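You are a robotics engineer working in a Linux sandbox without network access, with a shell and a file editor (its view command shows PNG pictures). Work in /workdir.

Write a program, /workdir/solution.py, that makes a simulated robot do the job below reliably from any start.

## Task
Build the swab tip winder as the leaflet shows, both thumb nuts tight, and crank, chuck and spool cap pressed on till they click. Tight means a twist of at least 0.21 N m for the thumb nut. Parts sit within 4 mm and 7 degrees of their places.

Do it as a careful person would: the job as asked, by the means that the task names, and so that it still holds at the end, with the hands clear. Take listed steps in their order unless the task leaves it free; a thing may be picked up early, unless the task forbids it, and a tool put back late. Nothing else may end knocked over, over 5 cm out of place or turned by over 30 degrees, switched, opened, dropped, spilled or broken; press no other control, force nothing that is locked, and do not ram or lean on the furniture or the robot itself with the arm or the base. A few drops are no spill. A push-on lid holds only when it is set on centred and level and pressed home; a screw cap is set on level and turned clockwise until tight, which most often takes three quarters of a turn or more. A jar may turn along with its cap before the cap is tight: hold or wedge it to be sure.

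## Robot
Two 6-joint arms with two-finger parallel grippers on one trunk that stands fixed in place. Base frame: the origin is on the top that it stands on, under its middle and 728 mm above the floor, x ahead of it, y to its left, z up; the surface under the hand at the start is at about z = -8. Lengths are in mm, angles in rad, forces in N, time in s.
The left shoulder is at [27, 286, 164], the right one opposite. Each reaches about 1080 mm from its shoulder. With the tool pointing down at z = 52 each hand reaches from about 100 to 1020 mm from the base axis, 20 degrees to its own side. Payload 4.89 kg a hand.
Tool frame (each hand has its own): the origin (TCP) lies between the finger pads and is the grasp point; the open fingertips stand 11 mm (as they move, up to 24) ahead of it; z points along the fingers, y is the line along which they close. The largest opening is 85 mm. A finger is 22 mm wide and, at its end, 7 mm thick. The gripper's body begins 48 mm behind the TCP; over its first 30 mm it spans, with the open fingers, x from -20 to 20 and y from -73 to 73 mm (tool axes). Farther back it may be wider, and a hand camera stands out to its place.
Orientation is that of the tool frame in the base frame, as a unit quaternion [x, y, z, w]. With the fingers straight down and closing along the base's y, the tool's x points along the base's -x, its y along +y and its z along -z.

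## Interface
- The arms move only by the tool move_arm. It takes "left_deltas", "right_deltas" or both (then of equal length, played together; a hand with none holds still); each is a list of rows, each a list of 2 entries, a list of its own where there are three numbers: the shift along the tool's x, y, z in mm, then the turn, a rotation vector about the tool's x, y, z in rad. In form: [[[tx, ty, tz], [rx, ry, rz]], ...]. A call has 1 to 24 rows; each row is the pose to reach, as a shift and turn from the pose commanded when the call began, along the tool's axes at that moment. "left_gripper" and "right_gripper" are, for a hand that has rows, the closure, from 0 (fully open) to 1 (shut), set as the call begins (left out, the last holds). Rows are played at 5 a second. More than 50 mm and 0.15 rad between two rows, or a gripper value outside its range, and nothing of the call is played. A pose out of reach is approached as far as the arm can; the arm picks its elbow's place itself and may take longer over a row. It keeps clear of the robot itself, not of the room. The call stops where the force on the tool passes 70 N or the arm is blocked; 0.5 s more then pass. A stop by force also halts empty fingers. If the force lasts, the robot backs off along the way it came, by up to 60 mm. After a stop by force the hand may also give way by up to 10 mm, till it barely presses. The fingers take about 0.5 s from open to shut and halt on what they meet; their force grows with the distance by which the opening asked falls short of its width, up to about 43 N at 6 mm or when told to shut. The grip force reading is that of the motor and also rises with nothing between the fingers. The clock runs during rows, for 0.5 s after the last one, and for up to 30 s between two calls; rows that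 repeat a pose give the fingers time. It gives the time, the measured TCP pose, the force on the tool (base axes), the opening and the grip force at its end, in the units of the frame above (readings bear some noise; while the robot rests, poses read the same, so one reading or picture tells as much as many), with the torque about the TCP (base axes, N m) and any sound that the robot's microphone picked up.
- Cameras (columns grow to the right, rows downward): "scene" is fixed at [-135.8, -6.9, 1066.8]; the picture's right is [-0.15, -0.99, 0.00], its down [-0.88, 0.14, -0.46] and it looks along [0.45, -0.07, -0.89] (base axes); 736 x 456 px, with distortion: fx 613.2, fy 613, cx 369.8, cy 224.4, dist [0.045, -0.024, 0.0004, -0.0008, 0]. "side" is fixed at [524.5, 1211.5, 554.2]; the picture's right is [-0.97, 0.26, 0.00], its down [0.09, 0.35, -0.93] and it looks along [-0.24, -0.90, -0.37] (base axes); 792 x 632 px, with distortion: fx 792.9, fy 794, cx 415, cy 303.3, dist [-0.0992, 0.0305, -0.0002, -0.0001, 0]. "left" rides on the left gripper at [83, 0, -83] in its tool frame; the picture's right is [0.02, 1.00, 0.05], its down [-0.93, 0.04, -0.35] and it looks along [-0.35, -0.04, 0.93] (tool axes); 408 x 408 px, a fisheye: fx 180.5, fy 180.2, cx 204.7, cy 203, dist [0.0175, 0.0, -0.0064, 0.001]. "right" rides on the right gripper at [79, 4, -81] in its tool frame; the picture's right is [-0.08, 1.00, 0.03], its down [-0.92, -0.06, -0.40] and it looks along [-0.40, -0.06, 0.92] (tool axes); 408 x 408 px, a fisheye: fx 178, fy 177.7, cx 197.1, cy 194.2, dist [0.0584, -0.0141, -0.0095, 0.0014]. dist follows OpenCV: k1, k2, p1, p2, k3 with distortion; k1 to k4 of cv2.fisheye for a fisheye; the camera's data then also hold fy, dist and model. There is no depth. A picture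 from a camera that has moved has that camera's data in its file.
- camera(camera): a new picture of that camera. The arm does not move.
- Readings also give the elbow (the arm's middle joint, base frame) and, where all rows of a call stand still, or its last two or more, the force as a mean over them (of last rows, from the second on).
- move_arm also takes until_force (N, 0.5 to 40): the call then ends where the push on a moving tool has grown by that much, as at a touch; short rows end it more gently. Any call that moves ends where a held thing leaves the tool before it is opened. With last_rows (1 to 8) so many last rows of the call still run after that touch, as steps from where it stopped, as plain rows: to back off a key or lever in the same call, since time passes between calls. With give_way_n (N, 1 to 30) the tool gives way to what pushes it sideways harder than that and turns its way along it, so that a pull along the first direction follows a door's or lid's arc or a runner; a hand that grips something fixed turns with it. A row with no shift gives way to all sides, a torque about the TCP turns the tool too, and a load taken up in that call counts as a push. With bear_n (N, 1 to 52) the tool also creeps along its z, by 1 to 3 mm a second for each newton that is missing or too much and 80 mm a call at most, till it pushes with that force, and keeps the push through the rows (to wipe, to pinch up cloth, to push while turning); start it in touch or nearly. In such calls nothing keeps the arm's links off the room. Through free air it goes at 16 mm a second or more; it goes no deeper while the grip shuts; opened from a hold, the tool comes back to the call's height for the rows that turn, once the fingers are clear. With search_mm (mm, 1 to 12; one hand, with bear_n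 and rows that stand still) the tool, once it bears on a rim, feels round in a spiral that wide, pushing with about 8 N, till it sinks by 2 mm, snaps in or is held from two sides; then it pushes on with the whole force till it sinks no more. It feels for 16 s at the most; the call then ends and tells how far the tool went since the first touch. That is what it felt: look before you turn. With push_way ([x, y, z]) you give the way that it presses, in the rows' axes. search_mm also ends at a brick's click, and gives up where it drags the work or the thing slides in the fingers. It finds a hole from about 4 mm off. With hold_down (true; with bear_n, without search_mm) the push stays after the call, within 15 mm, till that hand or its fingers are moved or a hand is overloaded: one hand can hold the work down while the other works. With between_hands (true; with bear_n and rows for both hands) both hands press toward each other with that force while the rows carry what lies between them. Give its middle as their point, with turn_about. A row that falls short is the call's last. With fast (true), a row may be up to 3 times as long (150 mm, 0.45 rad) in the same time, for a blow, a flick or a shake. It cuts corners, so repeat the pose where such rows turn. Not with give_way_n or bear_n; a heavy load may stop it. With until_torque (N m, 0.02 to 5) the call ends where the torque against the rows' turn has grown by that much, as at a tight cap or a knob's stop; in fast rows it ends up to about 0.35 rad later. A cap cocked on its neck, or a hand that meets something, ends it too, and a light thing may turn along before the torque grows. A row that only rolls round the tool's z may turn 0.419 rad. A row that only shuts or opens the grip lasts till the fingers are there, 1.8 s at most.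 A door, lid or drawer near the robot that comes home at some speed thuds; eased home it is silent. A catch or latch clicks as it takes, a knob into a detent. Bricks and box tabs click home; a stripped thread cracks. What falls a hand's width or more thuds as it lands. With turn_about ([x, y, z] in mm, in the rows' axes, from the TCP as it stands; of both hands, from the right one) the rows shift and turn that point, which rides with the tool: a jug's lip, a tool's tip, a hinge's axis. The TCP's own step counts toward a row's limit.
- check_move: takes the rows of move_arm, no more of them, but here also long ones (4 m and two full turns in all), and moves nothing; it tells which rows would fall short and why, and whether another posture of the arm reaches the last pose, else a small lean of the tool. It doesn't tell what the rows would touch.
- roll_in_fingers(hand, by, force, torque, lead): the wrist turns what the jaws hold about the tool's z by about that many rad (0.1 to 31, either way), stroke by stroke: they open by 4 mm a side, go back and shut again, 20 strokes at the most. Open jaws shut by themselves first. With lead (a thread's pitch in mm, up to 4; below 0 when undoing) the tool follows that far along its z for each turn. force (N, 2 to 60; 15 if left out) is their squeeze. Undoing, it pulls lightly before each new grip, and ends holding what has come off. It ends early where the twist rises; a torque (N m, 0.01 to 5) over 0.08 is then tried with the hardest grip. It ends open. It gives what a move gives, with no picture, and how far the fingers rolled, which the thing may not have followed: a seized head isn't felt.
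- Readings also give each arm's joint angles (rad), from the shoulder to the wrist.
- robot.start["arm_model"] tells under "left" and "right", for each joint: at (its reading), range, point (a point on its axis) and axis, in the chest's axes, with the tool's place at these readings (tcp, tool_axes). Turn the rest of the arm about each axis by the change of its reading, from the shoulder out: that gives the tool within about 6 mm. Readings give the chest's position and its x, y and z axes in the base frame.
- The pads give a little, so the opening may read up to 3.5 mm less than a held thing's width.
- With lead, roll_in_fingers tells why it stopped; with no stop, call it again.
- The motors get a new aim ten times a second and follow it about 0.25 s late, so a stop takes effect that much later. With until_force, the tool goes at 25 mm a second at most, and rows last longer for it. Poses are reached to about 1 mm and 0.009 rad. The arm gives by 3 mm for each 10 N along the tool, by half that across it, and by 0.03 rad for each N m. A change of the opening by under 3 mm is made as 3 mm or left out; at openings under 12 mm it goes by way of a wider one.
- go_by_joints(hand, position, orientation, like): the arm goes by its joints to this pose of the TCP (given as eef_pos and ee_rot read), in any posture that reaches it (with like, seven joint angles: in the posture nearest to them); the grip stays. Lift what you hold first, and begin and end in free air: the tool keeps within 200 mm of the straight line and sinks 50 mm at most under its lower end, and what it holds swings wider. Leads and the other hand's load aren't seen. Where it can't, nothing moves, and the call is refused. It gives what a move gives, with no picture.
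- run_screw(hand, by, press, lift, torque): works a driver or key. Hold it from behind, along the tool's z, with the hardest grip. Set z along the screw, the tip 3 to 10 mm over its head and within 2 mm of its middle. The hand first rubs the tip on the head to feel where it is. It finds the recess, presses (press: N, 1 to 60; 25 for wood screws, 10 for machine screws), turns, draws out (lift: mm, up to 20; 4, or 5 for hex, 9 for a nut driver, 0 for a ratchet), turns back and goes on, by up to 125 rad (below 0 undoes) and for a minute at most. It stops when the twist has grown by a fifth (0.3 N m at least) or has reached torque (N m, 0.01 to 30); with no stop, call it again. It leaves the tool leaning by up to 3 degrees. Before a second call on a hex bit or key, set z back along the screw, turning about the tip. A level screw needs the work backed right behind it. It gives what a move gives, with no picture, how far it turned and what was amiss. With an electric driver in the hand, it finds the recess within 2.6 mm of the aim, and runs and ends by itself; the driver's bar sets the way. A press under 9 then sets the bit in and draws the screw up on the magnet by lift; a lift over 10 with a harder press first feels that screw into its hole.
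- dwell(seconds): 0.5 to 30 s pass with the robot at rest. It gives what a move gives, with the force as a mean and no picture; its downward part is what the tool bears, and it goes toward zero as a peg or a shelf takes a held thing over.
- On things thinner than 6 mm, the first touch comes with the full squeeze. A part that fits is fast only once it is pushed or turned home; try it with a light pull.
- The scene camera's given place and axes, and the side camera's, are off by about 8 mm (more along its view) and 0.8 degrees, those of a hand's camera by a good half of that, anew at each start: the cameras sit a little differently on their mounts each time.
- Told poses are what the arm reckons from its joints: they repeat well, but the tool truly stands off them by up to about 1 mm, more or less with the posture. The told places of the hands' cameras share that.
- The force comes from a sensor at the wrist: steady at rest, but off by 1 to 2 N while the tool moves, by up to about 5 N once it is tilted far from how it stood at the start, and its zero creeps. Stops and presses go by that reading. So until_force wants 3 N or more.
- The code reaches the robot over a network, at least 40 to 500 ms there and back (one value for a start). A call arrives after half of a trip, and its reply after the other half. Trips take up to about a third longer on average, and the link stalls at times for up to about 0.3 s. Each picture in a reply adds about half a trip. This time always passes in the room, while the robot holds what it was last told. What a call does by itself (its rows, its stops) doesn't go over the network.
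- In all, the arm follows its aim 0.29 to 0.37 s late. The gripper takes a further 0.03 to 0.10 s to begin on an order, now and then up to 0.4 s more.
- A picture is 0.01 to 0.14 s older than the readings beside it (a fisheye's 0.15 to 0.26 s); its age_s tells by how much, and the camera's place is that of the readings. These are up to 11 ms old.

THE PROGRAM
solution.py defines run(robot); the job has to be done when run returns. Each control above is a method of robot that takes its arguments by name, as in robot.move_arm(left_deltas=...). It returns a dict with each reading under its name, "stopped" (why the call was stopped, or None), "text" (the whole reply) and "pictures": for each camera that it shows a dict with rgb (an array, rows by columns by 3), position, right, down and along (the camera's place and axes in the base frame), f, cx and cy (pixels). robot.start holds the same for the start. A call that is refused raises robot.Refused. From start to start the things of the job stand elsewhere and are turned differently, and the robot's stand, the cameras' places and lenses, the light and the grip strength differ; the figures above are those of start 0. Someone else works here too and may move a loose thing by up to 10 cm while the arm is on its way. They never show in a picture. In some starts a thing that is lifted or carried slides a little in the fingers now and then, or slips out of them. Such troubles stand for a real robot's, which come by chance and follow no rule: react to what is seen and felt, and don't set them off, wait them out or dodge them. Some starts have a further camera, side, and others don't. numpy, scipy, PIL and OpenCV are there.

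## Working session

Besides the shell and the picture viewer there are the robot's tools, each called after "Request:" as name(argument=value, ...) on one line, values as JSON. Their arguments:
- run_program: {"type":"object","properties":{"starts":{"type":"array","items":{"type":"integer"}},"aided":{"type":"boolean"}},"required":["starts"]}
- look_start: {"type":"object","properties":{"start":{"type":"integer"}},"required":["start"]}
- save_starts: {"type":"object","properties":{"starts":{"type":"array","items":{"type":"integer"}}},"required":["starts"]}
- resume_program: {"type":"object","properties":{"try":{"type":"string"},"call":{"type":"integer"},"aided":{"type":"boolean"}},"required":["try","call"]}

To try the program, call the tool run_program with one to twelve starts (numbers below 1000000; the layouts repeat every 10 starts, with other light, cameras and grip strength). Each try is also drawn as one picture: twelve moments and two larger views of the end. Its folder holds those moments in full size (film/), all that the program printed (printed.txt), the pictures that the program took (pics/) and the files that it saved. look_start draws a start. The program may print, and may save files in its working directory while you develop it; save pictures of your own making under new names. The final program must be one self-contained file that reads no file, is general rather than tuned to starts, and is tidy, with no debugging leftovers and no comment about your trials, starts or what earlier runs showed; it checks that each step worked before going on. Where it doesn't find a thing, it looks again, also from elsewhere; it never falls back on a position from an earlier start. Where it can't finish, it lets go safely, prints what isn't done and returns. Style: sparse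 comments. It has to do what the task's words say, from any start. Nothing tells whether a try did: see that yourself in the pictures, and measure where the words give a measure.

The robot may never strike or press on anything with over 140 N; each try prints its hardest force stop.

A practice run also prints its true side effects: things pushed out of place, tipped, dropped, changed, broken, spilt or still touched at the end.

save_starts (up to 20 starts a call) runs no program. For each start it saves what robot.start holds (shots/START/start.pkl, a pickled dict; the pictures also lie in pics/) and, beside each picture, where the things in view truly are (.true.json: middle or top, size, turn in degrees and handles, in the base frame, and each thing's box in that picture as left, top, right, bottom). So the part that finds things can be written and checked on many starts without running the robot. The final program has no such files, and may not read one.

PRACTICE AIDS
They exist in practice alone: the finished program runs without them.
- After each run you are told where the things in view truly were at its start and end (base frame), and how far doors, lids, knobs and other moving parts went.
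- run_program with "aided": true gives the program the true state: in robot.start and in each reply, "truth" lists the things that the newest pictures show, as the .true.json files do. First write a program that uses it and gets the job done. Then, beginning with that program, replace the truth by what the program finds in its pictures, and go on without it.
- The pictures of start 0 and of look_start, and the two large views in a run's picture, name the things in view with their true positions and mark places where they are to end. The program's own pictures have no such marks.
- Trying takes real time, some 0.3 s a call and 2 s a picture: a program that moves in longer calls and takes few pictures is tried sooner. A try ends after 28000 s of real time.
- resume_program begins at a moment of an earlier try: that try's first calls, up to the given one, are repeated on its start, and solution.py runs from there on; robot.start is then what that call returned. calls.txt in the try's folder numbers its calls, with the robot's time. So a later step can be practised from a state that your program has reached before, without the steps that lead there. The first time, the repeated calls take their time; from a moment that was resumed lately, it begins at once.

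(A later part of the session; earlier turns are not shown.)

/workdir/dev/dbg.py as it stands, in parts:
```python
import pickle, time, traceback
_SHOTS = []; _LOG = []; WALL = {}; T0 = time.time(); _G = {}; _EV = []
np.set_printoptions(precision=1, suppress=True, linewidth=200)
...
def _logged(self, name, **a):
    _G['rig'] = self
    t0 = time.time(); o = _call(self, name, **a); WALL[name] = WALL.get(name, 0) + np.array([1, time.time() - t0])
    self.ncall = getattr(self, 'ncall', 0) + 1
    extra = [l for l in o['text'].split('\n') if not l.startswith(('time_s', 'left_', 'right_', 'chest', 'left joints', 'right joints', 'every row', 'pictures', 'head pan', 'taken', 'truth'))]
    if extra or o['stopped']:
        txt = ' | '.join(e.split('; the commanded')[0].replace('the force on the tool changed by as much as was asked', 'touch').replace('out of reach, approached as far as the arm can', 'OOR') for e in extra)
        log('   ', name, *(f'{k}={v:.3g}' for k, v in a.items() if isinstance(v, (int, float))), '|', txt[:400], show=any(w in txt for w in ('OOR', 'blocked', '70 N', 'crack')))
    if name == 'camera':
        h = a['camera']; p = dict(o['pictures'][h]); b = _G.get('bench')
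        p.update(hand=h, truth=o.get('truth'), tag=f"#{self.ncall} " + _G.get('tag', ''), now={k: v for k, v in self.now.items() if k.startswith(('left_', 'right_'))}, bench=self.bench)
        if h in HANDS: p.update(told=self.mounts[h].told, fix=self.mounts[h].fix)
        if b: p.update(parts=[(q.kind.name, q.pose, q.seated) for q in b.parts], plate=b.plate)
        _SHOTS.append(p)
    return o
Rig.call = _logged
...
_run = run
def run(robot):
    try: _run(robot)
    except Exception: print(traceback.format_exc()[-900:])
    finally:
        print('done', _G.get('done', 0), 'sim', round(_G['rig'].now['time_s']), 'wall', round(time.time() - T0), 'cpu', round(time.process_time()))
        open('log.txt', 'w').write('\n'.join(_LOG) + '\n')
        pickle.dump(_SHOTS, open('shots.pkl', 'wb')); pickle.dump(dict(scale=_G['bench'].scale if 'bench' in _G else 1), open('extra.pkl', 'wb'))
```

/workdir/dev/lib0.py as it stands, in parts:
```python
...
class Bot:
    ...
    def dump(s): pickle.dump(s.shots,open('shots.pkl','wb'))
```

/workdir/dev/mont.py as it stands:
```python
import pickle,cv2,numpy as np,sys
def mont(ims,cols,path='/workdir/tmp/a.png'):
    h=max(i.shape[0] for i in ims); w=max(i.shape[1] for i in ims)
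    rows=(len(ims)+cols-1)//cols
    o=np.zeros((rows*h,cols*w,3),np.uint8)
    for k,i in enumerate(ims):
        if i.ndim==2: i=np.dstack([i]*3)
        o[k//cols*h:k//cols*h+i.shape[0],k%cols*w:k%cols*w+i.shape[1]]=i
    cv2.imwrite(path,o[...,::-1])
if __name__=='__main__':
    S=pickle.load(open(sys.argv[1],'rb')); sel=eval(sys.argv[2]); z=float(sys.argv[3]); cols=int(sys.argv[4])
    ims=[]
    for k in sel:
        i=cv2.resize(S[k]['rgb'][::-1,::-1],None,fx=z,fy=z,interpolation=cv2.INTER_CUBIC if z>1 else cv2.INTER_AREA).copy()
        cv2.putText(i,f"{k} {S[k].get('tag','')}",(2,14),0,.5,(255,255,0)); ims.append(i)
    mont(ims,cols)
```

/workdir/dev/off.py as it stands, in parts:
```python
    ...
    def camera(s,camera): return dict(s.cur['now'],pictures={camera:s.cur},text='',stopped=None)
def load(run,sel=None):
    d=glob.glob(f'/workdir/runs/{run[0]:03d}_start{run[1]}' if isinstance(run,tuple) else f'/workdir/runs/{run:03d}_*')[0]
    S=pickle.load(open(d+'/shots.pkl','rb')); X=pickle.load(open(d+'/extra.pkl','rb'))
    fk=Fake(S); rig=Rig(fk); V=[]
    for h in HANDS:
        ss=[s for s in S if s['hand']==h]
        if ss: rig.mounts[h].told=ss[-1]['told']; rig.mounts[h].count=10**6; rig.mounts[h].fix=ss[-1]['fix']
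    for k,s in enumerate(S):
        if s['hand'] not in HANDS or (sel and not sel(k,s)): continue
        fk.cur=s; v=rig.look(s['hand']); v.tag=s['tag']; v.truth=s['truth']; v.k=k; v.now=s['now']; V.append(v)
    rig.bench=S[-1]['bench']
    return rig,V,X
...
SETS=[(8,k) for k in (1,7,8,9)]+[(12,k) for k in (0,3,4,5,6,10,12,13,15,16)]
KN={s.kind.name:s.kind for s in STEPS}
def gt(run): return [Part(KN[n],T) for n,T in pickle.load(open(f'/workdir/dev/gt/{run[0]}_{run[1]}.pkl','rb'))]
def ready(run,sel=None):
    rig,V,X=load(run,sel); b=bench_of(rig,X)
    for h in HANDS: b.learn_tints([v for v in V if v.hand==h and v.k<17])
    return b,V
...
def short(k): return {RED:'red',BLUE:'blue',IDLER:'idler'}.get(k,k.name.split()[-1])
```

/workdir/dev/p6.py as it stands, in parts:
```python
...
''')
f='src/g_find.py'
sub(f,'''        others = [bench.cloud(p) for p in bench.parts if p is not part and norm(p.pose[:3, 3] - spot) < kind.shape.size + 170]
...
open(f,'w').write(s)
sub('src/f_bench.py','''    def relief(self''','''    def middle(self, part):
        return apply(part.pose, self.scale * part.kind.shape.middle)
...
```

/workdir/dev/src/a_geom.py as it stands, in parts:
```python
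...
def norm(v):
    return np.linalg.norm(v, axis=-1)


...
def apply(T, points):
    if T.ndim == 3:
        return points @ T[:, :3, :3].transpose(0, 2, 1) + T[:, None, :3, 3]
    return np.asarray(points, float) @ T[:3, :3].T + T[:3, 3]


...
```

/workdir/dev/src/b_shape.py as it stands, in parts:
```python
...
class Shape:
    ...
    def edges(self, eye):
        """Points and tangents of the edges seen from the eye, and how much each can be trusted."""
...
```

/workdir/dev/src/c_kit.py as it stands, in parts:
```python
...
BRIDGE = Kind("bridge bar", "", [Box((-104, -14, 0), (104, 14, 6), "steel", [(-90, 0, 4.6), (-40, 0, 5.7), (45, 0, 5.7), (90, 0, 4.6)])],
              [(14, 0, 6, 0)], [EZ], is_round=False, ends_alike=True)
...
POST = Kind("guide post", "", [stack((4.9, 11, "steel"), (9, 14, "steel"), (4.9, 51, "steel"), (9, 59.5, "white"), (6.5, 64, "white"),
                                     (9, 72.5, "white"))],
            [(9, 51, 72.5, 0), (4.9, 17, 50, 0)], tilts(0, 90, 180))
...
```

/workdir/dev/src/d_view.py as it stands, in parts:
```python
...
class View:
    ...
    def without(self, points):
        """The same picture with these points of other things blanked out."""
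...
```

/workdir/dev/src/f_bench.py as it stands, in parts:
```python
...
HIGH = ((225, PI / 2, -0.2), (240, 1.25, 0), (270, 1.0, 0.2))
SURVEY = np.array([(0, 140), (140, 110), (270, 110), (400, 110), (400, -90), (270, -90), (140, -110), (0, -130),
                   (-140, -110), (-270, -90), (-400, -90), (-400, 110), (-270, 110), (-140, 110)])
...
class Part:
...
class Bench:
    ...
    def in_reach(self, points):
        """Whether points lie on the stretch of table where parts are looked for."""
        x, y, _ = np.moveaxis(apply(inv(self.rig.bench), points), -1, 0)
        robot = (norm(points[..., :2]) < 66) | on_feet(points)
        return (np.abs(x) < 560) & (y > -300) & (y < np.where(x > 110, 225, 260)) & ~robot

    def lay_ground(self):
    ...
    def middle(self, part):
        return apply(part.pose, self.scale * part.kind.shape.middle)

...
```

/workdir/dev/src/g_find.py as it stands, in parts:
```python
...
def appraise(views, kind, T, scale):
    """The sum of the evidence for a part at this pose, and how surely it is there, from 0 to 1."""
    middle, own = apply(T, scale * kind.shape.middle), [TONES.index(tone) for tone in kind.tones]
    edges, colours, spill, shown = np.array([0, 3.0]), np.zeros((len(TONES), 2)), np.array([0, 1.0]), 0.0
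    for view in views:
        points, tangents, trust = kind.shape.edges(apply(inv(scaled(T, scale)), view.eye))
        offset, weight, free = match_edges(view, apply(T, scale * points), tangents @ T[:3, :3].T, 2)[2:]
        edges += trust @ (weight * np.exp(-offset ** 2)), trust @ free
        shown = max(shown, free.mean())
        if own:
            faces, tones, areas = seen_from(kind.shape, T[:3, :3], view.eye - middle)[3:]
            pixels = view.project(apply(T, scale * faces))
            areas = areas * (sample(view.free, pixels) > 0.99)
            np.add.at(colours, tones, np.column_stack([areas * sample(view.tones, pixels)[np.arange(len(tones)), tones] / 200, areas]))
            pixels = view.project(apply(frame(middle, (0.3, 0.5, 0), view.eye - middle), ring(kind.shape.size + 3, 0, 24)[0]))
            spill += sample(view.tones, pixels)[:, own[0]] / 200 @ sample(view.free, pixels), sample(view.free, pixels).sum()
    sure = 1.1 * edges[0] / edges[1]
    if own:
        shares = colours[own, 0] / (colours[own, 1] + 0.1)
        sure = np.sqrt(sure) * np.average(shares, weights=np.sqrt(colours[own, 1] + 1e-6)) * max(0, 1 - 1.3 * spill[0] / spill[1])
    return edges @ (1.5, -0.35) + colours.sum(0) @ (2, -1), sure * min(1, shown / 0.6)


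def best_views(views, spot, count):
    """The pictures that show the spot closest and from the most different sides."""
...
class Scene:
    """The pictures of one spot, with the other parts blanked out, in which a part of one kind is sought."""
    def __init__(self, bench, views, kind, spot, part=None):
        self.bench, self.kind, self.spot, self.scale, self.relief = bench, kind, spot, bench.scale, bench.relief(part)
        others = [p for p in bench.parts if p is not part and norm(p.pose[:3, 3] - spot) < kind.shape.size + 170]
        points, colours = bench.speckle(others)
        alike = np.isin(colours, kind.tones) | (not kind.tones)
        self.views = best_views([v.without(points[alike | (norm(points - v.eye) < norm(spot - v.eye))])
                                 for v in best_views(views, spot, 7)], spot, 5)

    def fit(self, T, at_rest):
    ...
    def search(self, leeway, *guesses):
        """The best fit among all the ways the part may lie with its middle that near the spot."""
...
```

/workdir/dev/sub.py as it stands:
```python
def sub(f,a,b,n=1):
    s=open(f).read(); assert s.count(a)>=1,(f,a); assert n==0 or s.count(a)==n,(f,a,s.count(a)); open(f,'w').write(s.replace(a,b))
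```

Request:
run_program(starts=[0,2,4], aided=true)

```text
start 0: the program ran to its end; ended at 8 s after 6 calls; force stops 0; side effects: none; picture: runs/013_start0/film.png
truly, at the start (base frame, mm): large red wheel middle [342.0, 198.0, 32.0], turned -13.0 degrees; yellow idler wheel middle [349.0, 20.0, 11.0], turned -39.0 degrees; small blue wheel middle [144.0, 310.0, 21.0], turned 9.0 degrees; spacer sleeve middle [424.0, 248.0, 14.0], turned 37.0 degrees; spacer sleeve middle [265.0, 440.0, 2.0], turned -149.0 degrees; bridge bar middle [328.0, 369.0, 17.0], turned 165.0 degrees; cotton spool middle [347.0, -175.0, 23.0], turned -160.0 degrees; guide post middle [255.0, -272.0, 41.0], turned 11.0 degrees; wetting cup middle [147.0, -168.0, 20.0], turned -99.0 degrees; thumb nut middle [216.0, -167.0, 10.0], turned 61.0 degrees; thumb nut middle [390.0, -82.0, 10.0], turned -112.0 degrees; hand crank middle [319.0, -334.0, 9.0], turned -125.0 degrees; brass chuck middle [132.0, -241.0, 12.0], turned -6.0 degrees; orange spool cap middle [140.0, -115.0, 10.0], turned 69.0 degrees; tip winder leaflet middle [492.0, -374.0, 124.0], turned -96.0 degrees; small orange t-shirt middle [592.0, 37.0, 23.0], its own corners (two of the hem, then the upper outer ends) [[513.0, 39.0, -7.0], [586.0, 41.0, -7.0], [630.0, -67.0, -7.0], [546.0, 118.0, -7.0]], the middle of its top edge [673.0, 4.0, -3.0], 21% lying open
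truly, at the end (base frame, mm): large red wheel middle [342.0, 198.0, 32.0], turned -13.0 degrees; yellow idler wheel middle [349.0, 20.0, 11.0], turned -39.0 degrees; small blue wheel middle [144.0, 310.0, 21.0], turned 9.0 degrees; spacer sleeve middle [424.0, 248.0, 14.0], turned 37.0 degrees; spacer sleeve middle [265.0, 440.0, 2.0], turned -149.0 degrees; bridge bar middle [328.0, 369.0, 17.0], turned 165.0 degrees; cotton spool middle [347.0, -175.0, 23.0], turned -160.0 degrees; guide post middle [255.0, -272.0, 41.0], turned 11.0 degrees; wetting cup middle [147.0, -168.0, 20.0], turned -99.0 degrees; thumb nut middle [216.0, -167.0, 10.0], turned 61.0 degrees; thumb nut middle [390.0, -82.0, 10.0], turned -112.0 degrees; hand crank middle [319.0, -334.0, 9.0], turned -125.0 degrees; brass chuck middle [132.0, -241.0, 12.0], turned -6.0 degrees; orange spool cap middle [140.0, -115.0, 10.0], turned 69.0 degrees; winder base middle [247.0, 50.0, 39.0], turned -96.0 degrees; cream assembly board middle [290.0, 40.0, 4.0], turned -96.0 degrees
Traceback (most recent call last):
  File "solution.py", line 1832, in run
    try: _run(robot)
         ~~~~^^^^^^^
  File "solution.py", line 1746, in run
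    views = bench.calibrate()
  File "solution.py", line 1796, in g
    try: r = f(*a, **k)
             ~^^^^^^^^^
  File "solution.py", line 910, in calibrate
    rounds = [self.circle_plate(hand) for hand in HANDS]
              ~~~~~~~~~~~~~~~~~^^^^^^
  File "solution.py", line 898, in circle_plate
    for turn, distance, elevation, lean in ROUND:
                                           ^^^^^
NameError: name 'ROUND' is not defined

done 0 sim 8 wall 5 cpu 1

start 2: the program ran to its end; ended at 9 s after 6 calls; force stops 0; side effects: none; picture: runs/013_start2/film.png
truly, at the start (base frame, mm): large red wheel middle [113.0, 85.0, 19.0], turned 133.0 degrees; yellow idler wheel middle [299.0, 144.0, 9.0], turned -27.0 degrees; small blue wheel middle [188.0, 205.0, 30.0], turned 20.0 degrees; spacer sleeve middle [212.0, 331.0, 1.0], turned 170.0 degrees; spacer sleeve middle [101.0, 227.0, 12.0], turned 19.0 degrees; bridge bar middle [226.0, 269.0, 16.0], turned -165.0 degrees; cotton spool middle [445.0, -192.0, 21.0], turned 99.0 degrees; guide post middle [377.0, -342.0, 38.0], turned -76.0 degrees; wetting cup middle [229.0, -240.0, 18.0], turned -108.0 degrees; thumb nut middle [313.0, -311.0, 8.0], turned 125.0 degrees; thumb nut middle [456.0, -293.0, 8.0], turned 170.0 degrees; hand crank middle [293.0, -200.0, 10.0], turned 25.0 degrees; brass chuck middle [209.0, -339.0, -1.0], turned -47.0 degrees; orange spool cap middle [273.0, -399.0, 9.0], turned 75.0 degrees; small orange t-shirt middle [587.0, 59.0, 22.0], its own corners (two of the hem, then the upper outer ends) [[511.0, 33.0, -8.0], [579.0, 60.0, -8.0], [658.0, -26.0, -9.0], [515.0, 119.0, -9.0]], the middle of its top edge [674.0, 56.0, -5.0], 21% lying open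; tip winder leaflet middle [657.0, -334.0, 123.0], turned -74.0 degrees
truly, at the end (base frame, mm): large red wheel middle [113.0, 85.0, 19.0], turned 133.0 degrees; yellow idler wheel middle [299.0, 144.0, 9.0], turned -27.0 degrees; small blue wheel middle [188.0, 205.0, 30.0], turned 20.0 degrees; spacer sleeve middle [212.0, 331.0, 1.0], turned 170.0 degrees; spacer sleeve middle [101.0, 227.0, 12.0], turned 19.0 degrees; bridge bar middle [226.0, 269.0, 16.0], turned -165.0 degrees; cotton spool middle [445.0, -192.0, 21.0], turned 99.0 degrees; guide post middle [377.0, -342.0, 38.0], turned -76.0 degrees; wetting cup middle [229.0, -240.0, 18.0], turned -108.0 degrees; thumb nut middle [313.0, -311.0, 8.0], turned 125.0 degrees; thumb nut middle [456.0, -293.0, 8.0], turned 170.0 degrees; hand crank middle [293.0, -200.0, 10.0], turned 25.0 degrees; brass chuck middle [209.0, -339.0, -1.0], turned -47.0 degrees; orange spool cap middle [273.0, -399.0, 9.0], turned 75.0 degrees; winder base middle [260.0, -50.0, 37.0], turned -76.0 degrees; cream assembly board middle [302.0, -44.0, 3.0], turned -76.0 degrees
Traceback (most recent call last):
  File "solution.py", line 1832, in run
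    try: _run(robot)
         ~~~~^^^^^^^
  File "solution.py", line 1746, in run
    views = bench.calibrate()
  File "solution.py", line 1796, in g
    try: r = f(*a, **k)
             ~^^^^^^^^^
  File "solution.py", line 910, in calibrate
    rounds = [self.circle_plate(hand) for hand in HANDS]
              ~~~~~~~~~~~~~~~~~^^^^^^
  File "solution.py", line 898, in circle_plate
    for turn, distance, elevation, lean in ROUND:
                                           ^^^^^
NameError: name 'ROUND' is not defined

done 0 sim 9 wall 6 cpu 1

start 4: the program ran to its end; ended at 10 s after 6 calls; force stops 0; side effects: none; picture: runs/013_start4/film.png
truly, at the start (base frame, mm): large red wheel middle [259.0, 233.0, 36.0], turned -167.0 degrees; yellow idler wheel middle [404.0, 225.0, 11.0], turned 64.0 degrees; small blue wheel middle [174.0, 245.0, 21.0], turned -118.0 degrees; spacer sleeve middle [366.0, 422.0, 3.0], turned -160.0 degrees; spacer sleeve middle [329.0, 447.0, 3.0], turned 17.0 degrees; bridge bar middle [366.0, 360.0, 18.0], turned -7.0 degrees; cotton spool middle [307.0, -374.0, 12.0], turned -9.0 degrees; guide post middle [237.0, -274.0, 41.0], turned 14.0 degrees; wetting cup middle [193.0, -112.0, 21.0], turned 27.0 degrees; thumb nut middle [91.0, -171.0, -1.0], turned -104.0 degrees; thumb nut middle [330.0, -306.0, 10.0], turned 173.0 degrees; hand crank middle [241.0, -210.0, 14.0], turned -136.0 degrees; brass chuck middle [101.0, -100.0, 1.0], turned -45.0 degrees; orange spool cap middle [366.0, -177.0, 11.0], turned 76.0 degrees; tip winder leaflet middle [487.0, -380.0, 125.0], turned -100.0 degrees; small orange t-shirt middle [602.0, 3.0, 24.0], its own corners (two of the hem, then the upper outer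 ends) [[523.0, 13.0, -6.0], [596.0, 7.0, -6.0], [630.0, -104.0, -7.0], [564.0, 88.0, -7.0]], the middle of its top edge [679.0, -37.0, -3.0], 21% lying open
truly, at the end (base frame, mm): large red wheel middle [259.0, 233.0, 36.0], turned -167.0 degrees; yellow idler wheel middle [404.0, 225.0, 11.0], turned 64.0 degrees; small blue wheel middle [174.0, 245.0, 21.0], turned -118.0 degrees; spacer sleeve middle [366.0, 422.0, 3.0], turned -160.0 degrees; spacer sleeve middle [329.0, 447.0, 3.0], turned 17.0 degrees; bridge bar middle [366.0, 360.0, 18.0], turned -7.0 degrees; cotton spool middle [307.0, -374.0, 12.0], turned -9.0 degrees; guide post middle [237.0, -274.0, 41.0], turned 14.0 degrees; wetting cup middle [193.0, -112.0, 21.0], turned 27.0 degrees; thumb nut middle [91.0, -171.0, -1.0], turned -104.0 degrees; thumb nut middle [330.0, -306.0, 10.0], turned 173.0 degrees; hand crank middle [241.0, -210.0, 14.0], turned -136.0 degrees; brass chuck middle [101.0, -100.0, 1.0], turned -45.0 degrees; orange spool cap middle [366.0, -177.0, 11.0], turned 76.0 degrees; winder base middle [260.0, 48.0, 40.0], turned -102.0 degrees; cream assembly board middle [301.0, 34.0, 5.0], turned -102.0 degrees
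Traceback (most recent call last):
  File "solution.py", line 1832, in run
    try: _run(robot)
         ~~~~^^^^^^^
  File "solution.py", line 1746, in run
    views = bench.calibrate()
  File "solution.py", line 1796, in g
    try: r = f(*a, **k)
             ~^^^^^^^^^
  File "solution.py", line 910, in calibrate
    rounds = [self.circle_plate(hand) for hand in HANDS]
              ~~~~~~~~~~~~~~~~~^^^^^^
  File "solution.py", line 898, in circle_plate
    for turn, distance, elevation, lean in ROUND:
                                           ^^^^^
NameError: name 'ROUND' is not defined

done 0 sim 9 wall 6 cpu 1
```

```bash
cd /workdir/dev; python - <<'E'
from sub import sub
sub('src/f_bench.py','SURVEY = np','''ROUND = ((-2.3, 200, 1.45, 0), (-1.5, 215, 1.75, -0.3), (-0.9, 165, 1.05, 0.55), (0, 150, 1.3, 0.55),
         (0, 190, 1.5, 0), (0.9, 165, 1.05, 0.55), (1.5, 190, 1.45, 0), (2.3, 200, 1.2, 0.25))
SURVEY = np''')
E
cat > lint.py <<'E'
import dis,builtins,types,ast,re
src=open('/workdir/solution.py').read(); g={}; c=compile(src,'s','exec'); exec(c,g)
def walk(c):
    for i in dis.get_instructions(c):
        if i.opname=='LOAD_GLOBAL' and i.argval not in g and not hasattr(builtins,i.argval): print('undefined',i.argval,c.co_name)
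    for k in c.co_consts:
        if isinstance(k,types.CodeType): walk(k)
walk(c)
for n in ast.walk(ast.parse(src)):
    if isinstance(n,(ast.FunctionDef,ast.ClassDef)) and not n.name.startswith('__') and n.name!='run' and len(re.findall(r'\b'+n.name+r'\b',src))<2: print('unused',n.name)
E
cat > mk.sh <<'E'
#!/bin/bash
cd /workdir/dev; cat src/[a-z]_*.py $1 > ../solution.py; python lint.py; wc -l ../solution.py; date
E
./mk.sh dbg.py
```

```text
1839 ../solution.py
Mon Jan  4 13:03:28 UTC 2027
```

Request:
run_program(starts=[0], aided=true)

```text
start 0: the program ran to its end; ended at 1677 s after 684 calls; force stops 0; side effects: none; picture: runs/014_start0/film.png
truly, at the start (base frame, mm): large red wheel middle [342.0, 198.0, 32.0], turned -13.0 degrees; yellow idler wheel middle [349.0, 20.0, 11.0], turned -39.0 degrees; small blue wheel middle [144.0, 310.0, 21.0], turned 9.0 degrees; spacer sleeve middle [424.0, 248.0, 14.0], turned 37.0 degrees; spacer sleeve middle [265.0, 440.0, 2.0], turned -149.0 degrees; bridge bar middle [328.0, 369.0, 17.0], turned 165.0 degrees; cotton spool middle [347.0, -175.0, 23.0], turned -160.0 degrees; guide post middle [255.0, -272.0, 41.0], turned 11.0 degrees; wetting cup middle [147.0, -168.0, 20.0], turned -99.0 degrees; thumb nut middle [216.0, -167.0, 10.0], turned 61.0 degrees; thumb nut middle [390.0, -82.0, 10.0], turned -112.0 degrees; hand crank middle [319.0, -334.0, 9.0], turned -125.0 degrees; brass chuck middle [132.0, -241.0, 12.0], turned -6.0 degrees; orange spool cap middle [140.0, -115.0, 10.0], turned 69.0 degrees; tip winder leaflet middle [492.0, -374.0, 124.0], turned -96.0 degrees; small orange t-shirt middle [592.0, 37.0, 23.0], its own corners (two of the hem, then the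 upper outer ends) [[513.0, 39.0, -7.0], [586.0, 41.0, -7.0], [630.0, -67.0, -7.0], [546.0, 118.0, -7.0]], the middle of its top edge [673.0, 4.0, -3.0], 21% lying open
truly, at the end (base frame, mm): large red wheel middle [228.0, 95.0, 43.0], turned 35.0 degrees; yellow idler wheel middle [223.0, 47.0, 32.0], turned 90.0 degrees; small blue wheel middle [220.0, 14.0, 43.0], turned 137.0 degrees; spacer sleeve middle [234.0, 141.0, 35.0], turned -104.0 degrees; spacer sleeve middle [215.0, -28.0, 35.0], turned -72.0 degrees; bridge bar middle [224.0, 56.0, 48.0], turned -96.0 degrees; cotton spool middle [347.0, -175.0, 23.0], turned -160.0 degrees; guide post middle [255.0, -272.0, 41.0], turned 11.0 degrees; wetting cup middle [147.0, -168.0, 20.0], turned -99.0 degrees; thumb nut middle [216.0, -167.0, 10.0], turned 61.0 degrees; thumb nut middle [390.0, -82.0, 10.0], turned -112.0 degrees; hand crank middle [319.0, -334.0, 9.0], turned -124.0 degrees; brass chuck middle [132.0, -243.0, 12.0], turned -97.0 degrees; orange spool cap middle [140.0, -115.0, 10.0], turned 69.0 degrees

#261 t=597   inspect 0 0.81 bar at [223.1  56.2  48.4] tilt 0 TRUE d=[ 0.9 -0.2 -0.4] tilt 0 [shot 82]
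#271 t=615   hunt bar NONE 0.00
#303 t=700 survey 13
#303 t=700   hunt bar NONE 0.00
#335 t=779 survey 14
#335 t=779   hunt bar NONE 0.00
#365 t=858 survey 13
#374 t=914   inspect 0 0.33 bar at [ 396.3 -540.6    1.2] tilt 25 TRUE d=[-172.3  596.6   46.8] tilt 0 [shot 129]
#403 t=964 survey 13
#410 t=1011   FAILED in plan : no way to take hold of the bridge bar
#414 t=1015   inspect 0 0.42 bar at [ 150.9 -416.     8.5] tilt 6 TRUE d=[ 73.1 472.   39.5] tilt 0 [shot 146]
#426 t=1052   inspect 0 0.15 bar at [  61.7 -338.4    3.2] tilt 0 TRUE d=[162.3 394.4  44.8] tilt 0 [shot 149]
#458 t=1107 survey 14
#471 t=1158   inspect 0 0.22 bar at [ 287.2 -347.5   14.9] tilt 2 TRUE d=[-63.2 403.5  33.1] tilt 0 [shot 167]
#503 t=1218 survey 14
#508 t=1237     move_arm left_gripper=0 | left hand OOR: row 5 (row 5: the arm would meet the other arm; short by 3.0 mm and 0.105 rad)
#509 t=1237   inspect 0 0.48 bar at [  59.7 -335.4    3.4] tilt 0 TRUE d=[164.3 391.4  44.6] tilt 0 [shot 183]
#509 t=1237   FAILED in travel : no clear way for the right hand
#538 t=1287 survey 13
#550 t=1350   FAILED in plan : no way to take hold of the bridge bar
#561 t=1380   FAILED in plan : no way to take hold of the bridge bar
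#572 t=1410   FAILED in plan : no way to take hold of the bridge bar
#583 t=1439   FAILED in plan : no way to take hold of the bridge bar
#594 t=1469   FAILED in plan : no way to take hold of the bridge bar
#605 t=1498   FAILED in plan : no way to take hold of the bridge bar
#616 t=1528   FAILED in plan : no way to take hold of the bridge bar
#627 t=1558   FAILED in plan : no way to take hold of the bridge bar
#636 t=1576   FAILED in plan : no way to take hold of the bridge bar
#645 t=1594   FAILED in plan : no way to take hold of the bridge bar
#654 t=1612   FAILED in plan : no way to take hold of the bridge bar
#663 t=1630   FAILED in plan : no way to take hold of the bridge bar
#672 t=1648   FAILED in plan : no way to take hold of the bridge bar
#681 t=1666   FAILED in plan : no way to take hold of the bridge bar
#681 t=1666   FAILED in install : the bridge bar could not be fitted (no way to take hold of the bridge bar)
Stopped: the bridge bar could not be fitted (no way to take hold of the bridge bar). Not fitted: bridge bar, thumb nut, thumb nut, wetting cup, guide post, cotton spool, brass chuck, hand crank, orange spool cap.
done 5 sim 1677 wall 1548 cpu 445
```

```bash
cd /workdir/runs/014_start0; sed -n '1,135p' log.txt | cut -c1-170
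```

```text
#42 t=65 calibrated 16 953 [246.8  49.   23.3]
#74 t=126 survey 13
#74 t=126   hunt spool at [ 346.3 -175.2   23.5] tilt 0 TRUE d=[ 0.7  0.2 -0.5] tilt 0 [shot 29] 0.85
#74 t=126   hunt cup at [ 146.8 -168.    21.3] tilt 0 TRUE d=[ 0.2 -0.  -1.3] tilt 0 [shot 29] 0.75
#74 t=126   hunt idler at [348.1  19.9   9.9] tilt 0 TRUE d=[0.9 0.1 1.1] tilt 0 [shot 29] 0.86
#74 t=126   hunt red at [341.7 197.4  31.1] tilt 0 TRUE d=[0.3 0.6 0.9] tilt 0 [shot 29] 0.74
#74 t=126   hunt blue at [143.4 309.2  19.7] tilt 0 TRUE d=[0.6 0.8 1.3] tilt 0 [shot 29] 0.63
#74 t=126   hunt crank at [ 318.2 -333.9    8.6] tilt 68 TRUE d=[ 0.8 -0.1  0.4] tilt 68 [shot 29] 0.68
#74 t=126   hunt cap at [ 139.6 -115.8   11.1] tilt 0 TRUE d=[ 0.4  0.8 -1.1] tilt 0 [shot 29] 0.86
#74 t=126   hunt nut at [389.  -82.6   9.4] tilt 0 TRUE d=[1.  0.6 0.6] tilt 0 [shot 29] 0.84
#74 t=126   hunt nut at [ 215.6 -167.1    9.9] tilt 0 TRUE d=[0.4 0.1 0.1] tilt 0 [shot 29] 0.83
#74 t=126   hunt chuck at [ 131.6 -241.2   12.8] tilt 90 TRUE d=[ 0.4  0.2 -0.8] tilt 90 [shot 29] 0.84
#74 t=126   hunt bar at [327.6 368.3  16.8] tilt 0 TRUE d=[0.4 0.7 0.2] tilt 0 [shot 29] 0.78
#74 t=126   hunt post at [ 254.2 -272.5   41.1] tilt 0 TRUE d=[ 0.8  0.5 -0.1] tilt 0 [shot 29] 0.64
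#74 t=126   hunt sleeve at [264.9 439.7   1.5] tilt 0 TRUE d=[0.1 0.3 0.5] tilt 0 [shot 29] 0.79
#74 t=126   hunt sleeve at [423.6 248.2  13.3] tilt 0 TRUE d=[ 0.4 -0.2  0.7] tilt 0 [shot 29] 0.80
#74 t=126 == small blue wheel
#79 t=148   inspect 2 0.66 blue at [143.1 309.4  20.4] tilt 0 TRUE d=[0.9 0.6 0.6] tilt 0 [shot 31]
#79 t=148   plan right slant 0 w 25 final room [ 7.1 47.3]
#84 t=160   pick [66] held [-0.6 -0.3  0. ] [-0.  0. -0.] w 0.0 blue at [142.5 310.3  19.8] tilt 0 TRUE d=[ 1.5 -0.3  1.2] tilt 0 [shot 33]
#88 t=171   plate True [-0.  -0.3] -0.04 0.90
#88 t=171   watch True [50, 49, 46, 46, 28, 27, 19] held [-1.1 -0.3  2.3] [-0.  -0.2 -0. ] w 0.0 blue at [218.4  13.3  64.2] tilt 1 TRUE d=[0.6 2.7 2.8] tilt 0 [shot 34]
#90 t=174     move_arm until_force=5 | stopped in row 5 (right hand): touch
#91 t=180     move_arm bear_n=10 search_mm=3 | the right tool went since the first touch: [0.0, -2.3, -10.4] | stopped in row 3 (right hand): it sank and bears again, or 
#91 t=180   press 10 3 [ 0.4 -2.1 -2.1] F [0.  0.4 1.6]
#91 t=180   sink [ 0.4 -2.1 -2.1] F [0.  0.4 1.6]
#91 t=180   let_go [ 0.4 -2.1 -2.1] F [0.  0.4 1.6]
#101 t=206   plate True [0.3 0.4] 0.18 0.75
#101 t=206   confirm True 0.72 [0.3 0.4 0. ] blue at [219.4  13.6  42.4] tilt 0 TRUE d=[0.6 0.4 0.6] tilt 0 [shot 36]
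#101 t=206 == yellow idler wheel
#105 t=213   inspect 2 0.82 idler at [348.9  19.7  10.4] tilt 0 TRUE d=[0.1 0.3 0.6] tilt 0 [shot 38]
#105 t=213   plan left slant 0 w 41 final room [48.  46.9]
#110 t=222   pick [90] held [-0.6  0.1  0. ] [ 0.  0. -0.] w -0.7 idler at [349.3  19.5  10.1] tilt 0 TRUE d=[-0.3  0.5  0.9] tilt 0 [shot 40]
#114 t=230   plate True [-0.1 -0.1] -0.09 0.84
#114 t=230   watch True [81, 82, 80, 77, 59, 48, 54] held [-0.8  0.1 -0.1] [ 0. -0. -0.] w -0.7 idler at [223.4  47.5  65.1] tilt 0 TRUE d=[ 0.6 -0.5  0.9] tilt 0 [shot 4
#116 t=234     move_arm until_force=5 | stopped in row 5 (left hand): touch
#117 t=237     move_arm bear_n=10 search_mm=3 | the left tool went since the first touch: [0.1, 0.3, -18.2] | stopped in row 3 (left hand): it sank and bears again, or is
#117 t=237   press 10 3 [ 0.2  1.1 -0.6] F [-0.5  1.   1.3]
#117 t=237   sink [ 0.2  1.1 -0.6] F [-0.5  1.   1.3]
#117 t=237   let_go [ 0.2  1.1 -0.6] F [-0.5  1.   1.3]
#124 t=251   plate True [ 0.3 -0. ] 0.10 0.84
#124 t=251   confirm True 0.92 [0.1 0.  0. ] idler at [223.1  46.8  31.9] tilt 0 TRUE d=[-0.1  0.2  0.1] tilt 0 [shot 43]
#124 t=251 == large red wheel
#129 t=263   inspect 2 0.70 red at [342.2 196.9  31.2] tilt 0 TRUE d=[-0.2  1.1  0.8] tilt 0 [shot 45]
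#129 t=263   plan left slant 0 w 53 final room [46.9 46.9]
#134 t=276   pick [69] held [-0.4  0.   0. ] [ 0.  0. -0.] w -0.1 red at [343.8 196.9  32. ] tilt 0 TRUE d=[-1.8  0.1 -0. ] tilt 0 [shot 47]
#137 t=281   plate True [ 0.1 -0. ] -0.05 0.94
#137 t=281   watch True [74, 75, 74, 43, 28, 35, 10] held [-1.5  0.3  1.9] [0.  0.3 0. ] w -0.1 red at [229.3  94.8  68.3] tilt 0 TRUE d=[-1.3 -1.8  1.7] tilt 0 [shot 48]
#139 t=284     move_arm until_force=5 | stopped in row 6 (left hand): touch
#140 t=290     move_arm bear_n=10 search_mm=3 | the left tool went since the first touch: [0.8, 0.9, -10.5] | stopped in row 3 (left hand): it sank and bears again, or is
#140 t=290   press 10 3 [ 0.9  1.9 -1.5] F [-0.2  0.5  1.1]
#140 t=290   sink [ 0.9  1.9 -1.5] F [-0.2  0.5  1.1]
#140 t=290   let_go [ 0.9  1.9 -1.5] F [-0.2  0.5  1.1]
#147 t=302   plate True [ 0.3 -0.5] 0.03 0.81
#147 t=302   confirm True 0.67 [ 0.6 -0.5  0. ] red at [227.9  93.8  41.4] tilt 0 TRUE d=[0.1 1.2 1.6] tilt 0 [shot 50]
#147 t=302 == spacer sleeve
#151 t=310   inspect 2 0.94 sleeve at [424.4 247.7  13.2] tilt 0 TRUE d=[-0.4  0.3  0.8] tilt 0 [shot 52]
#151 t=310   plan left slant 0 w 17 final room [17.8 47.3]
#156 t=319   pick [91] held [-0.1  0.   0. ] [ 0.  0. -0.] w -0.2 sleeve at [424.8 247.7  13.5] tilt 0 TRUE d=[-0.8  0.3  0.5] tilt 0 [shot 54]
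#160 t=327   plate True [-0.3 -0.5] -0.13 0.73
#160 t=327   watch True [38, 38, 34, 25, 29, 34, 20] held [-0.   0.  -0.1] [-0.   0.1 -0. ] w -0.2 sleeve at [234.9 141.6  92. ] tilt 0 TRUE d=[ 0.1  0.4 -0. ] tilt 0 [sh
#162 t=334     move_arm until_force=5 | stopped in row 22 (left hand): touch
#162 t=334   sink [-0.2  0.1  0.8] F [-0.6  0.8  1.3]
#162 t=334   let_go [-0.2  0.1  0.8] F [-0.6  0.8  1.3]
#170 t=348   plate True [0.5 0.2] -0.06 0.73
#170 t=348   confirm True 0.62 [0.8 0.6 0. ] sleeve at [233.3 140.9  34.4] tilt 0 TRUE d=[0.7 0.1 0.6] tilt 0 [shot 57]
#170 t=348 == spacer sleeve
#175 t=364   inspect 2 0.85 sleeve at [265.7 439.9   2.1] tilt 0 TRUE d=[-0.7  0.1 -0.1] tilt 0 [shot 59]
#175 t=364   plan right slant 0 w 17 final room [24.4 47. ]
#179 t=380   FAILED in pick : the spacer sleeve has moved
#188 t=407   LOSE sleeve [265.7 439.9   2.1] sleeve inspect
#188 t=407   inspect 0 0.00 sleeve at [265.7 439.9   2.1] tilt 0 TRUE d=[37.3 57.1 -0.1] tilt 0 [shot 62]
#198 t=428   hunt sleeve at [302.6 496.6   1.4] tilt 0 TRUE d=[0.4 0.4 0.6] tilt 0 [shot 66] 0.81
#206 t=453   inspect 2 0.90 sleeve at [302.8 496.4   2.1] tilt 0 TRUE d=[ 0.2  0.6 -0.1] tilt 0 [shot 68]
#206 t=453   plan left slant 10 w 17 final room [36.6 47.1]
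#213 t=470   pick [90] held [ 0.1 -0.2 -0. ] [-0.  0. -0.] w -0.2 sleeve at [302.7 497.1   2.2] tilt 0 TRUE d=[ 0.3 -0.1 -0.2] tilt 0 [shot 70]
#217 t=482   plate True [-0.6  0.9] 0.11 0.93
#217 t=482   watch True [73, 73, 70, 52, 41, 15, 42] held [-0.4  0.   0.6] [-0.   0.1 -0. ] w -0.2 sleeve at [217.  -30.   91.9] tilt 0 TRUE d=[0.  1.  0.1] tilt 0 [shot 
#219 t=489     move_arm until_force=5 | stopped in row 22 (left hand): touch
#219 t=489   sink [-0.3 -0.5  0.7] F [-0.8  1.2  0.3]
#219 t=489   let_go [-0.3 -0.5  0.7] F [-0.8  1.2  0.3]
#229 t=514   plate True [-0.3  0.1] -0.04 0.89
#229 t=514   confirm True 0.75 [0.5 0.4 0. ] sleeve at [214.1 -28.2  34.2] tilt 0 TRUE d=[0.9 0.2 0.8] tilt 0 [shot 73]
#229 t=514 == bridge bar
#235 t=531   inspect 2 0.81 bar at [328.5 368.4  17.2] tilt 0 TRUE d=[-0.5  0.6 -0.2] tilt 0 [shot 75]
#235 t=531   plan right slant 0 w 27 final room [57.3 47.6]
#242 t=551   pick [87] held [-0.1  0.   0. ] [ 0.  -0.   0.2] w -0.1 bar at [327.7 369.3  17.5] tilt 0 TRUE d=[ 0.3 -0.3 -0.5] tilt 0 [shot 77]
#246 t=561   plate True [-0.2 -0.5] 0.04 0.95
#246 t=561   watch True [91, 66, 67, 21, 21, 23, 8] held [-0.1  0.   0.1] [-0.  -0.   0.2] w -0.1 bar at [224.2  56.3  86.6] tilt 0 TRUE d=[ 0.8  0.7 -0.6] tilt 0 [shot 7
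#248 t=566     move_arm until_force=5 | stopped in row 15 (right hand): touch
#248 t=566   sink [-0.5 -0.   1.3] F [ 0.5  0.1 -0.6]
#248 t=566   let_go [-0.5 -0.   1.3] F [ 0.5  0.1 -0.6]
#256 t=586   plate True [0.5 0.3] 0.05 0.81
#256 t=586   confirm False 0.81 [0.9 1.3 0.3] bar at [223.1  56.2  48.4] tilt 0 TRUE d=[ 0.9 -0.2 -0.4] tilt 0 [shot 80]
#261 t=597   LOSE bar [328.5 368.4  17.2] bar inspect
#261 t=597   inspect 0 0.81 bar at [223.1  56.2  48.4] tilt 0 TRUE d=[ 0.9 -0.2 -0.4] tilt 0 [shot 82]
#271 t=615   hunt bar NONE 0.00
#303 t=700 survey 13
#303 t=700   hunt bar NONE 0.00
#335 t=779 survey 14
#335 t=779   hunt bar NONE 0.00
#365 t=858 survey 13
#365 t=858   hunt bar at [ 396.3 -540.6    1.2] tilt 25 TRUE d=[-172.3  596.6   46.8] tilt 0 [shot 126] 0.60
#374 t=914   LOSE bar [328.5 368.4  17.2] bar inspect
#374 t=914   inspect 0 0.33 bar at [ 396.3 -540.6    1.2] tilt 25 TRUE d=[-172.3  596.6   46.8] tilt 0 [shot 129]
#403 t=964 survey 13
#403 t=964   hunt bar at [ 153.1 -417.3    8.3] tilt 6 TRUE d=[ 70.9 473.3  39.7] tilt 0 [shot 142] 0.43
#410 t=1011   inspect 2 0.42 bar at [ 150.9 -416.     8.5] tilt 6 TRUE d=[ 73.1 472.   39.5] tilt 0 [shot 144]
#410 t=1011   FAILED in plan : no way to take hold of the bridge bar
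#414 t=1015   LOSE bar [ 150.9 -416.     8.5] bar inspect
#414 t=1015   inspect 0 0.42 bar at [ 150.9 -416.     8.5] tilt 6 TRUE d=[ 73.1 472.   39.5] tilt 0 [shot 146]
#421 t=1034   hunt bar at [  61.7 -338.4    3.2] tilt 0 TRUE d=[162.3 394.4  44.8] tilt 0 [shot 148] 0.37
#426 t=1052   LOSE bar [ 150.9 -416.     8.5] bar inspect
#426 t=1052   inspect 0 0.15 bar at [  61.7 -338.4    3.2] tilt 0 TRUE d=[162.3 394.4  44.8] tilt 0 [shot 149]
#458 t=1107 survey 14
#458 t=1107   hunt bar at [ 287.2 -347.5   14.9] tilt 2 TRUE d=[-63.2 403.5  33.1] tilt 0 [shot 163] 0.39
#471 t=1158   LOSE bar [ 150.9 -416.     8.5] bar inspect
#471 t=1158   inspect 0 0.22 bar at [ 287.2 -347.5   14.9] tilt 2 TRUE d=[-63.2 403.5  33.1] tilt 0 [shot 167]
#503 t=1218 survey 14
#503 t=1218   hunt bar at [  59.7 -335.4    3.4] tilt 0 TRUE d=[164.3 391.4  44.6] tilt 0 [shot 181] 0.48
#508 t=1237     move_arm left_gripper=0 | left hand OOR: row 5 (row 5: the arm would meet the other arm; short by 3.0 mm and 0.105 rad)
#509 t=1237   LOSE bar [ 150.9 -416.     8.5] bar inspect
#509 t=1237   inspect 0 0.48 bar at [  59.7 -335.4    3.4] tilt 0 TRUE d=[164.3 391.4  44.6] tilt 0 [shot 183]
#509 t=1237   FAILED in travel : no clear way for the right hand
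#538 t=1287 survey 13
#538 t=1287   hunt bar at [ 409.9 -334.     6.4] tilt 45 TRUE d=[-185.9  390.    41.6] tilt 0 [shot 196] 0.43
#550 t=1350   inspect 4 0.45 bar at [ 409.4 -333.3    5.3] tilt 51 TRUE d=[-185.4  389.3   42.7] tilt 0 [shot 200]
#550 t=1350   FAILED in plan : no way to take hold of the bridge bar
#561 t=1380   inspect 4 0.45 bar at [ 409.2 -333.6    5.3] tilt 51 TRUE d=[-185.2  389.6   42.7] tilt 0 [shot 204]
#561 t=1380   FAILED in plan : no way to take hold of the bridge bar
#572 t=1410   inspect 4 0.45 bar at [ 409.3 -332.8    5.5] tilt 52 TRUE d=[-185.3  388.8   42.5] tilt 0 [shot 208]
#572 t=1410   FAILED in plan : no way to take hold of the bridge bar
#583 t=1439   inspect 4 0.44 bar at [ 409.3 -332.3    5.6] tilt 52 TRUE d=[-185.3  388.3   42.4] tilt 0 [shot 212]
#583 t=1439   FAILED in plan : no way to take hold of the bridge bar
#594 t=1469   inspect 4 0.45 bar at [ 409.1 -333.5    5.4] tilt 52 TRUE d=[-185.1  389.5   42.6] tilt 0 [shot 216]
```

```bash
cd /workdir/runs; for d in 012_*; do echo $d $(stat -c '%w' $d | cut -c12-19) $(stat -c '%y' $d/shots.pkl | cut -c12-19) $(tail -1 $d/printed.txt | cut -c1-100); done; du -sh 014_start0/*; nproc
```

```text
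012_start0 12:11:40 12:15:05 wall 205 cpu 5 {'move_arm': [89.0, 166.0], 'camera': [60.0, 35.0]}
012_start10 12:11:35 12:15:07 wall 212 cpu 5 {'move_arm': [88.0, 168.0], 'camera': [60.0, 39.0]}
012_start12 12:11:53 12:15:07 wall 194 cpu 5 {'move_arm': [88.0, 153.0], 'camera': [61.0, 36.0]}
012_start13 12:11:45 12:15:18 wall 212 cpu 5 {'move_arm': [86.0, 166.0], 'camera': [61.0, 42.0]}
012_start15 12:11:27 12:14:57 wall 209 cpu 5 {'move_arm': [93.0, 167.0], 'camera': [61.0, 37.0]}
012_start16 12:11:28 12:14:52 wall 204 cpu 5 {'move_arm': [90.0, 161.0], 'camera': [62.0, 38.0]}
012_start3 12:11:56 12:15:02 wall 185 cpu 5 {'move_arm': [86.0, 148.0], 'camera': [60.0, 33.0]}
012_start4 12:11:26 12:14:57 wall 210 cpu 5 {'move_arm': [92.0, 168.0], 'camera': [60.0, 38.0]}
012_start5 12:11:47 12:14:52 wall 184 cpu 5 {'move_arm': [88.0, 145.0], 'camera': [61.0, 34.0]}
012_start6 12:11:41 12:14:51 wall 189 cpu 5 {'move_arm': [90.0, 152.0], 'camera': [62.0, 32.0]}
16K	014_start0/calls.txt
4.0K	014_start0/extra.pkl
3.1M	014_start0/film
1.5M	014_start0/film.png
16K	014_start0/log.txt
65M	014_start0/pics
4.0K	014_start0/printed.txt
122M	014_start0/shots.pkl
96K	014_start0/solution.py
2
```

```bash
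cd /workdir/dev; export OMP_NUM_THREADS=1 OPENBLAS_NUM_THREADS=1; python - <<'E'
from sub import sub
f='src/g_find.py'
sub(f,'''        alike = np.isin(colours, kind.tones) | (not kind.tones)
        self.views = best_views([v.without(points[alike | (norm(points - v.eye) < norm(spot - v.eye))])
                                 for v in best_views(views, spot, 7)], spot, 5)
''','''        alike = np.isin(colours, kind.tones) if kind.tones else points[:, 2] > spot[2] if kind is BRIDGE else np.isin(colours, ("steel", "white"))
        self.views = best_views([v.without(points[alike | (norm(points - v.eye) < norm(spot - v.eye)) & (kind is not BRIDGE)])
                                 for v in best_views(views, spot, 7)], spot, 5)
''')
sub(f,'''edges, colours, spill, shown = np.array([0, 3.0]),''','''edges, colours, spill, shown = np.array([[0, 0], [1.5, 1.5]]),''')
sub(f,'''        edges += trust @ (weight * np.exp(-offset ** 2)), trust @ free
''','''        lengthwise = np.abs(tangents[:, 0 if kind is BRIDGE else 2]) > 0.999
        edges += trust * [weight * np.exp(-offset ** 2), free] @ np.column_stack([lengthwise, ~lengthwise])
''')
sub(f,'''    sure = 1.1 * edges[0] / edges[1]
    if own:
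        shares = colours[own, 0] / (colours[own, 1] + 0.1)
        sure = np.sqrt(sure) *''','''    sure, edges = 1.1 * np.sqrt(np.prod(edges[0] / edges[1])), edges.sum(1)
    if own:
        shares = colours[own, 0] / (colours[own, 1] + 0.1)
        sure = np.sqrt(1.1 * edges[0] / edges[1]) *''')
sub('dbg.py','''        _SHOTS.append(p)
''','''        pickle.dump(p, _FILE[0]); _SHOTS.append(dict(truth=p['truth']))
''')
sub('dbg.py','_EV = []','_FILE = []')
sub('dbg.py','''    try: _run(robot)''','''    _FILE.append(open('shots.pkl', 'wb'))
    try: _run(robot)''')
sub('dbg.py',"pickle.dump(_SHOTS, open('shots.pkl', 'wb'));","_FILE[0].close();")
sub('dbg.py',"'cpu', round(time.process_time()))","'cpu', round(time.process_time()), 'MB', __import__('resource').getrusage(0).ru_maxrss // 1024)")
sub('off.py',"S=pickle.load(open(d+'/shots.pkl','rb'));","S=shots(d);")
sub('off.py',"def load(","""def shots(d):
    f=open(d+'/shots.pkl','rb'); S=[]
    while f.peek(1): S.append(pickle.load(f))
    return S[0] if isinstance(S[0],list) else S
def load(""")
sub('off.py',"v.now=s['now']; V","v.now=s['now']; v.parts=s.get('parts'); v.plate=s.get('plate'); V")
open('off.py','a').write('''
def restore(b,v):
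    b.parts=[]
    for n,T,st in v.parts: b.parts.append(Part(KN[n],T)); b.parts[-1].seated=st
    b.plate=v.plate; b.lay_ground(); b.rig.now.update(v.now)
''')
E
cat > g10.py <<'E'
from off import *
for run in SETS[int(sys.argv[1])::2]:
    b,A=ready(run); G=gt(run); V=[v for v in A if 0<v.k<17 or 'survey' in v.tag]; rep=[]
    for k in (BRIDGE,POST):
        p=[p for p in G if p.kind is k][0]; c=b.middle(p); b.parts=[q for q in G if q is not p]
        W=[v for v in A if k.name in v.tag]
        r=[Scene(b,U,k,c).search(14)[2] for U in (V,W)]
        far=[]
        for s in np.random.default_rng(1).uniform((-500,-250,-15),(500,220,-10),(60,3)):
            s=apply(b.rig.bench,s)
            if b.in_reach(s) and norm(s-c)>k.shape.size+70 and len(far)<22: far.append(Scene(b,V,k,s).search(32)[2])
        rep.append(f'{short(k)} {np.array(r)} false {np.sort(far)[::-1][:3]}')
    print(run,*rep,flush=True)
print(__import__('resource').getrusage(0).ru_maxrss//1024)
E
(timeout 560 python g10.py 0 > /workdir/tmp/o0.txt 2>&1 & timeout 560 python g10.py 1 > /workdir/tmp/o1.txt 2>&1; wait); cat /workdir/tmp/o0.txt /workdir/tmp/o1.txt
```

```text
(8, 1) bar [0.66 0.71] false [0.25 0.21 0.21] post [0.58 0.62] false [0.35 0.34 0.32]
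(8, 8) bar [0.72 0.9 ] false [0.32 0.29 0.24] post [0.62 0.69] false [0.4  0.39 0.28]
(12, 0) bar [0.72 0.74] false [0.43 0.32 0.31] post [0.66 0.62] false [0.41 0.33 0.28]
(12, 4) bar [0.77 0.89] false [0.37 0.34 0.33] post [0.62 0.69] false [0.42 0.33 0.31]
(12, 6) bar [0.65 0.8 ] false [0.24 0.22 0.19] post [0.51 0.62] false [0.25 0.18 0.17]
(12, 12) bar [0.68 0.86] false [0.27 0.26 0.23] post [0.52 0.66] false [0.27 0.27 0.26]
(12, 15) bar [0.78 0.82] false [0.32 0.31 0.26] post [0.6  0.61] false [0.44 0.29 0.25]
660
(8, 7) bar [0.77 0.9 ] false [0.32 0.27 0.24] post [0.62 0.58] false [0.35 0.34 0.33]
(8, 9) bar [0.63 0.87] false [0.27 0.25 0.21] post [0.51 0.49] false [0.3  0.28 0.26]
(12, 3) bar [0.63 0.78] false [0.31 0.27 0.27] post [0.62 0.63] false [0.33 0.25 0.25]
(12, 5) bar [0.74 0.81] false [0.31 0.27 0.25] post [0.51 0.59] false [0.31 0.28 0.27]
(12, 10) bar [0.84 0.84] false [0.44 0.27 0.26] post [0.64 0.65] false [0.38 0.36 0.34]
(12, 13) bar [0.8  0.95] false [0.3  0.29 0.28] post [0.67 0.64] false [0.35 0.27 0.26]
(12, 16) bar [0.7  0.92] false [0.28 0.26 0.25] post [0.6  0.68] false [0.27 0.27 0.25]
642
```

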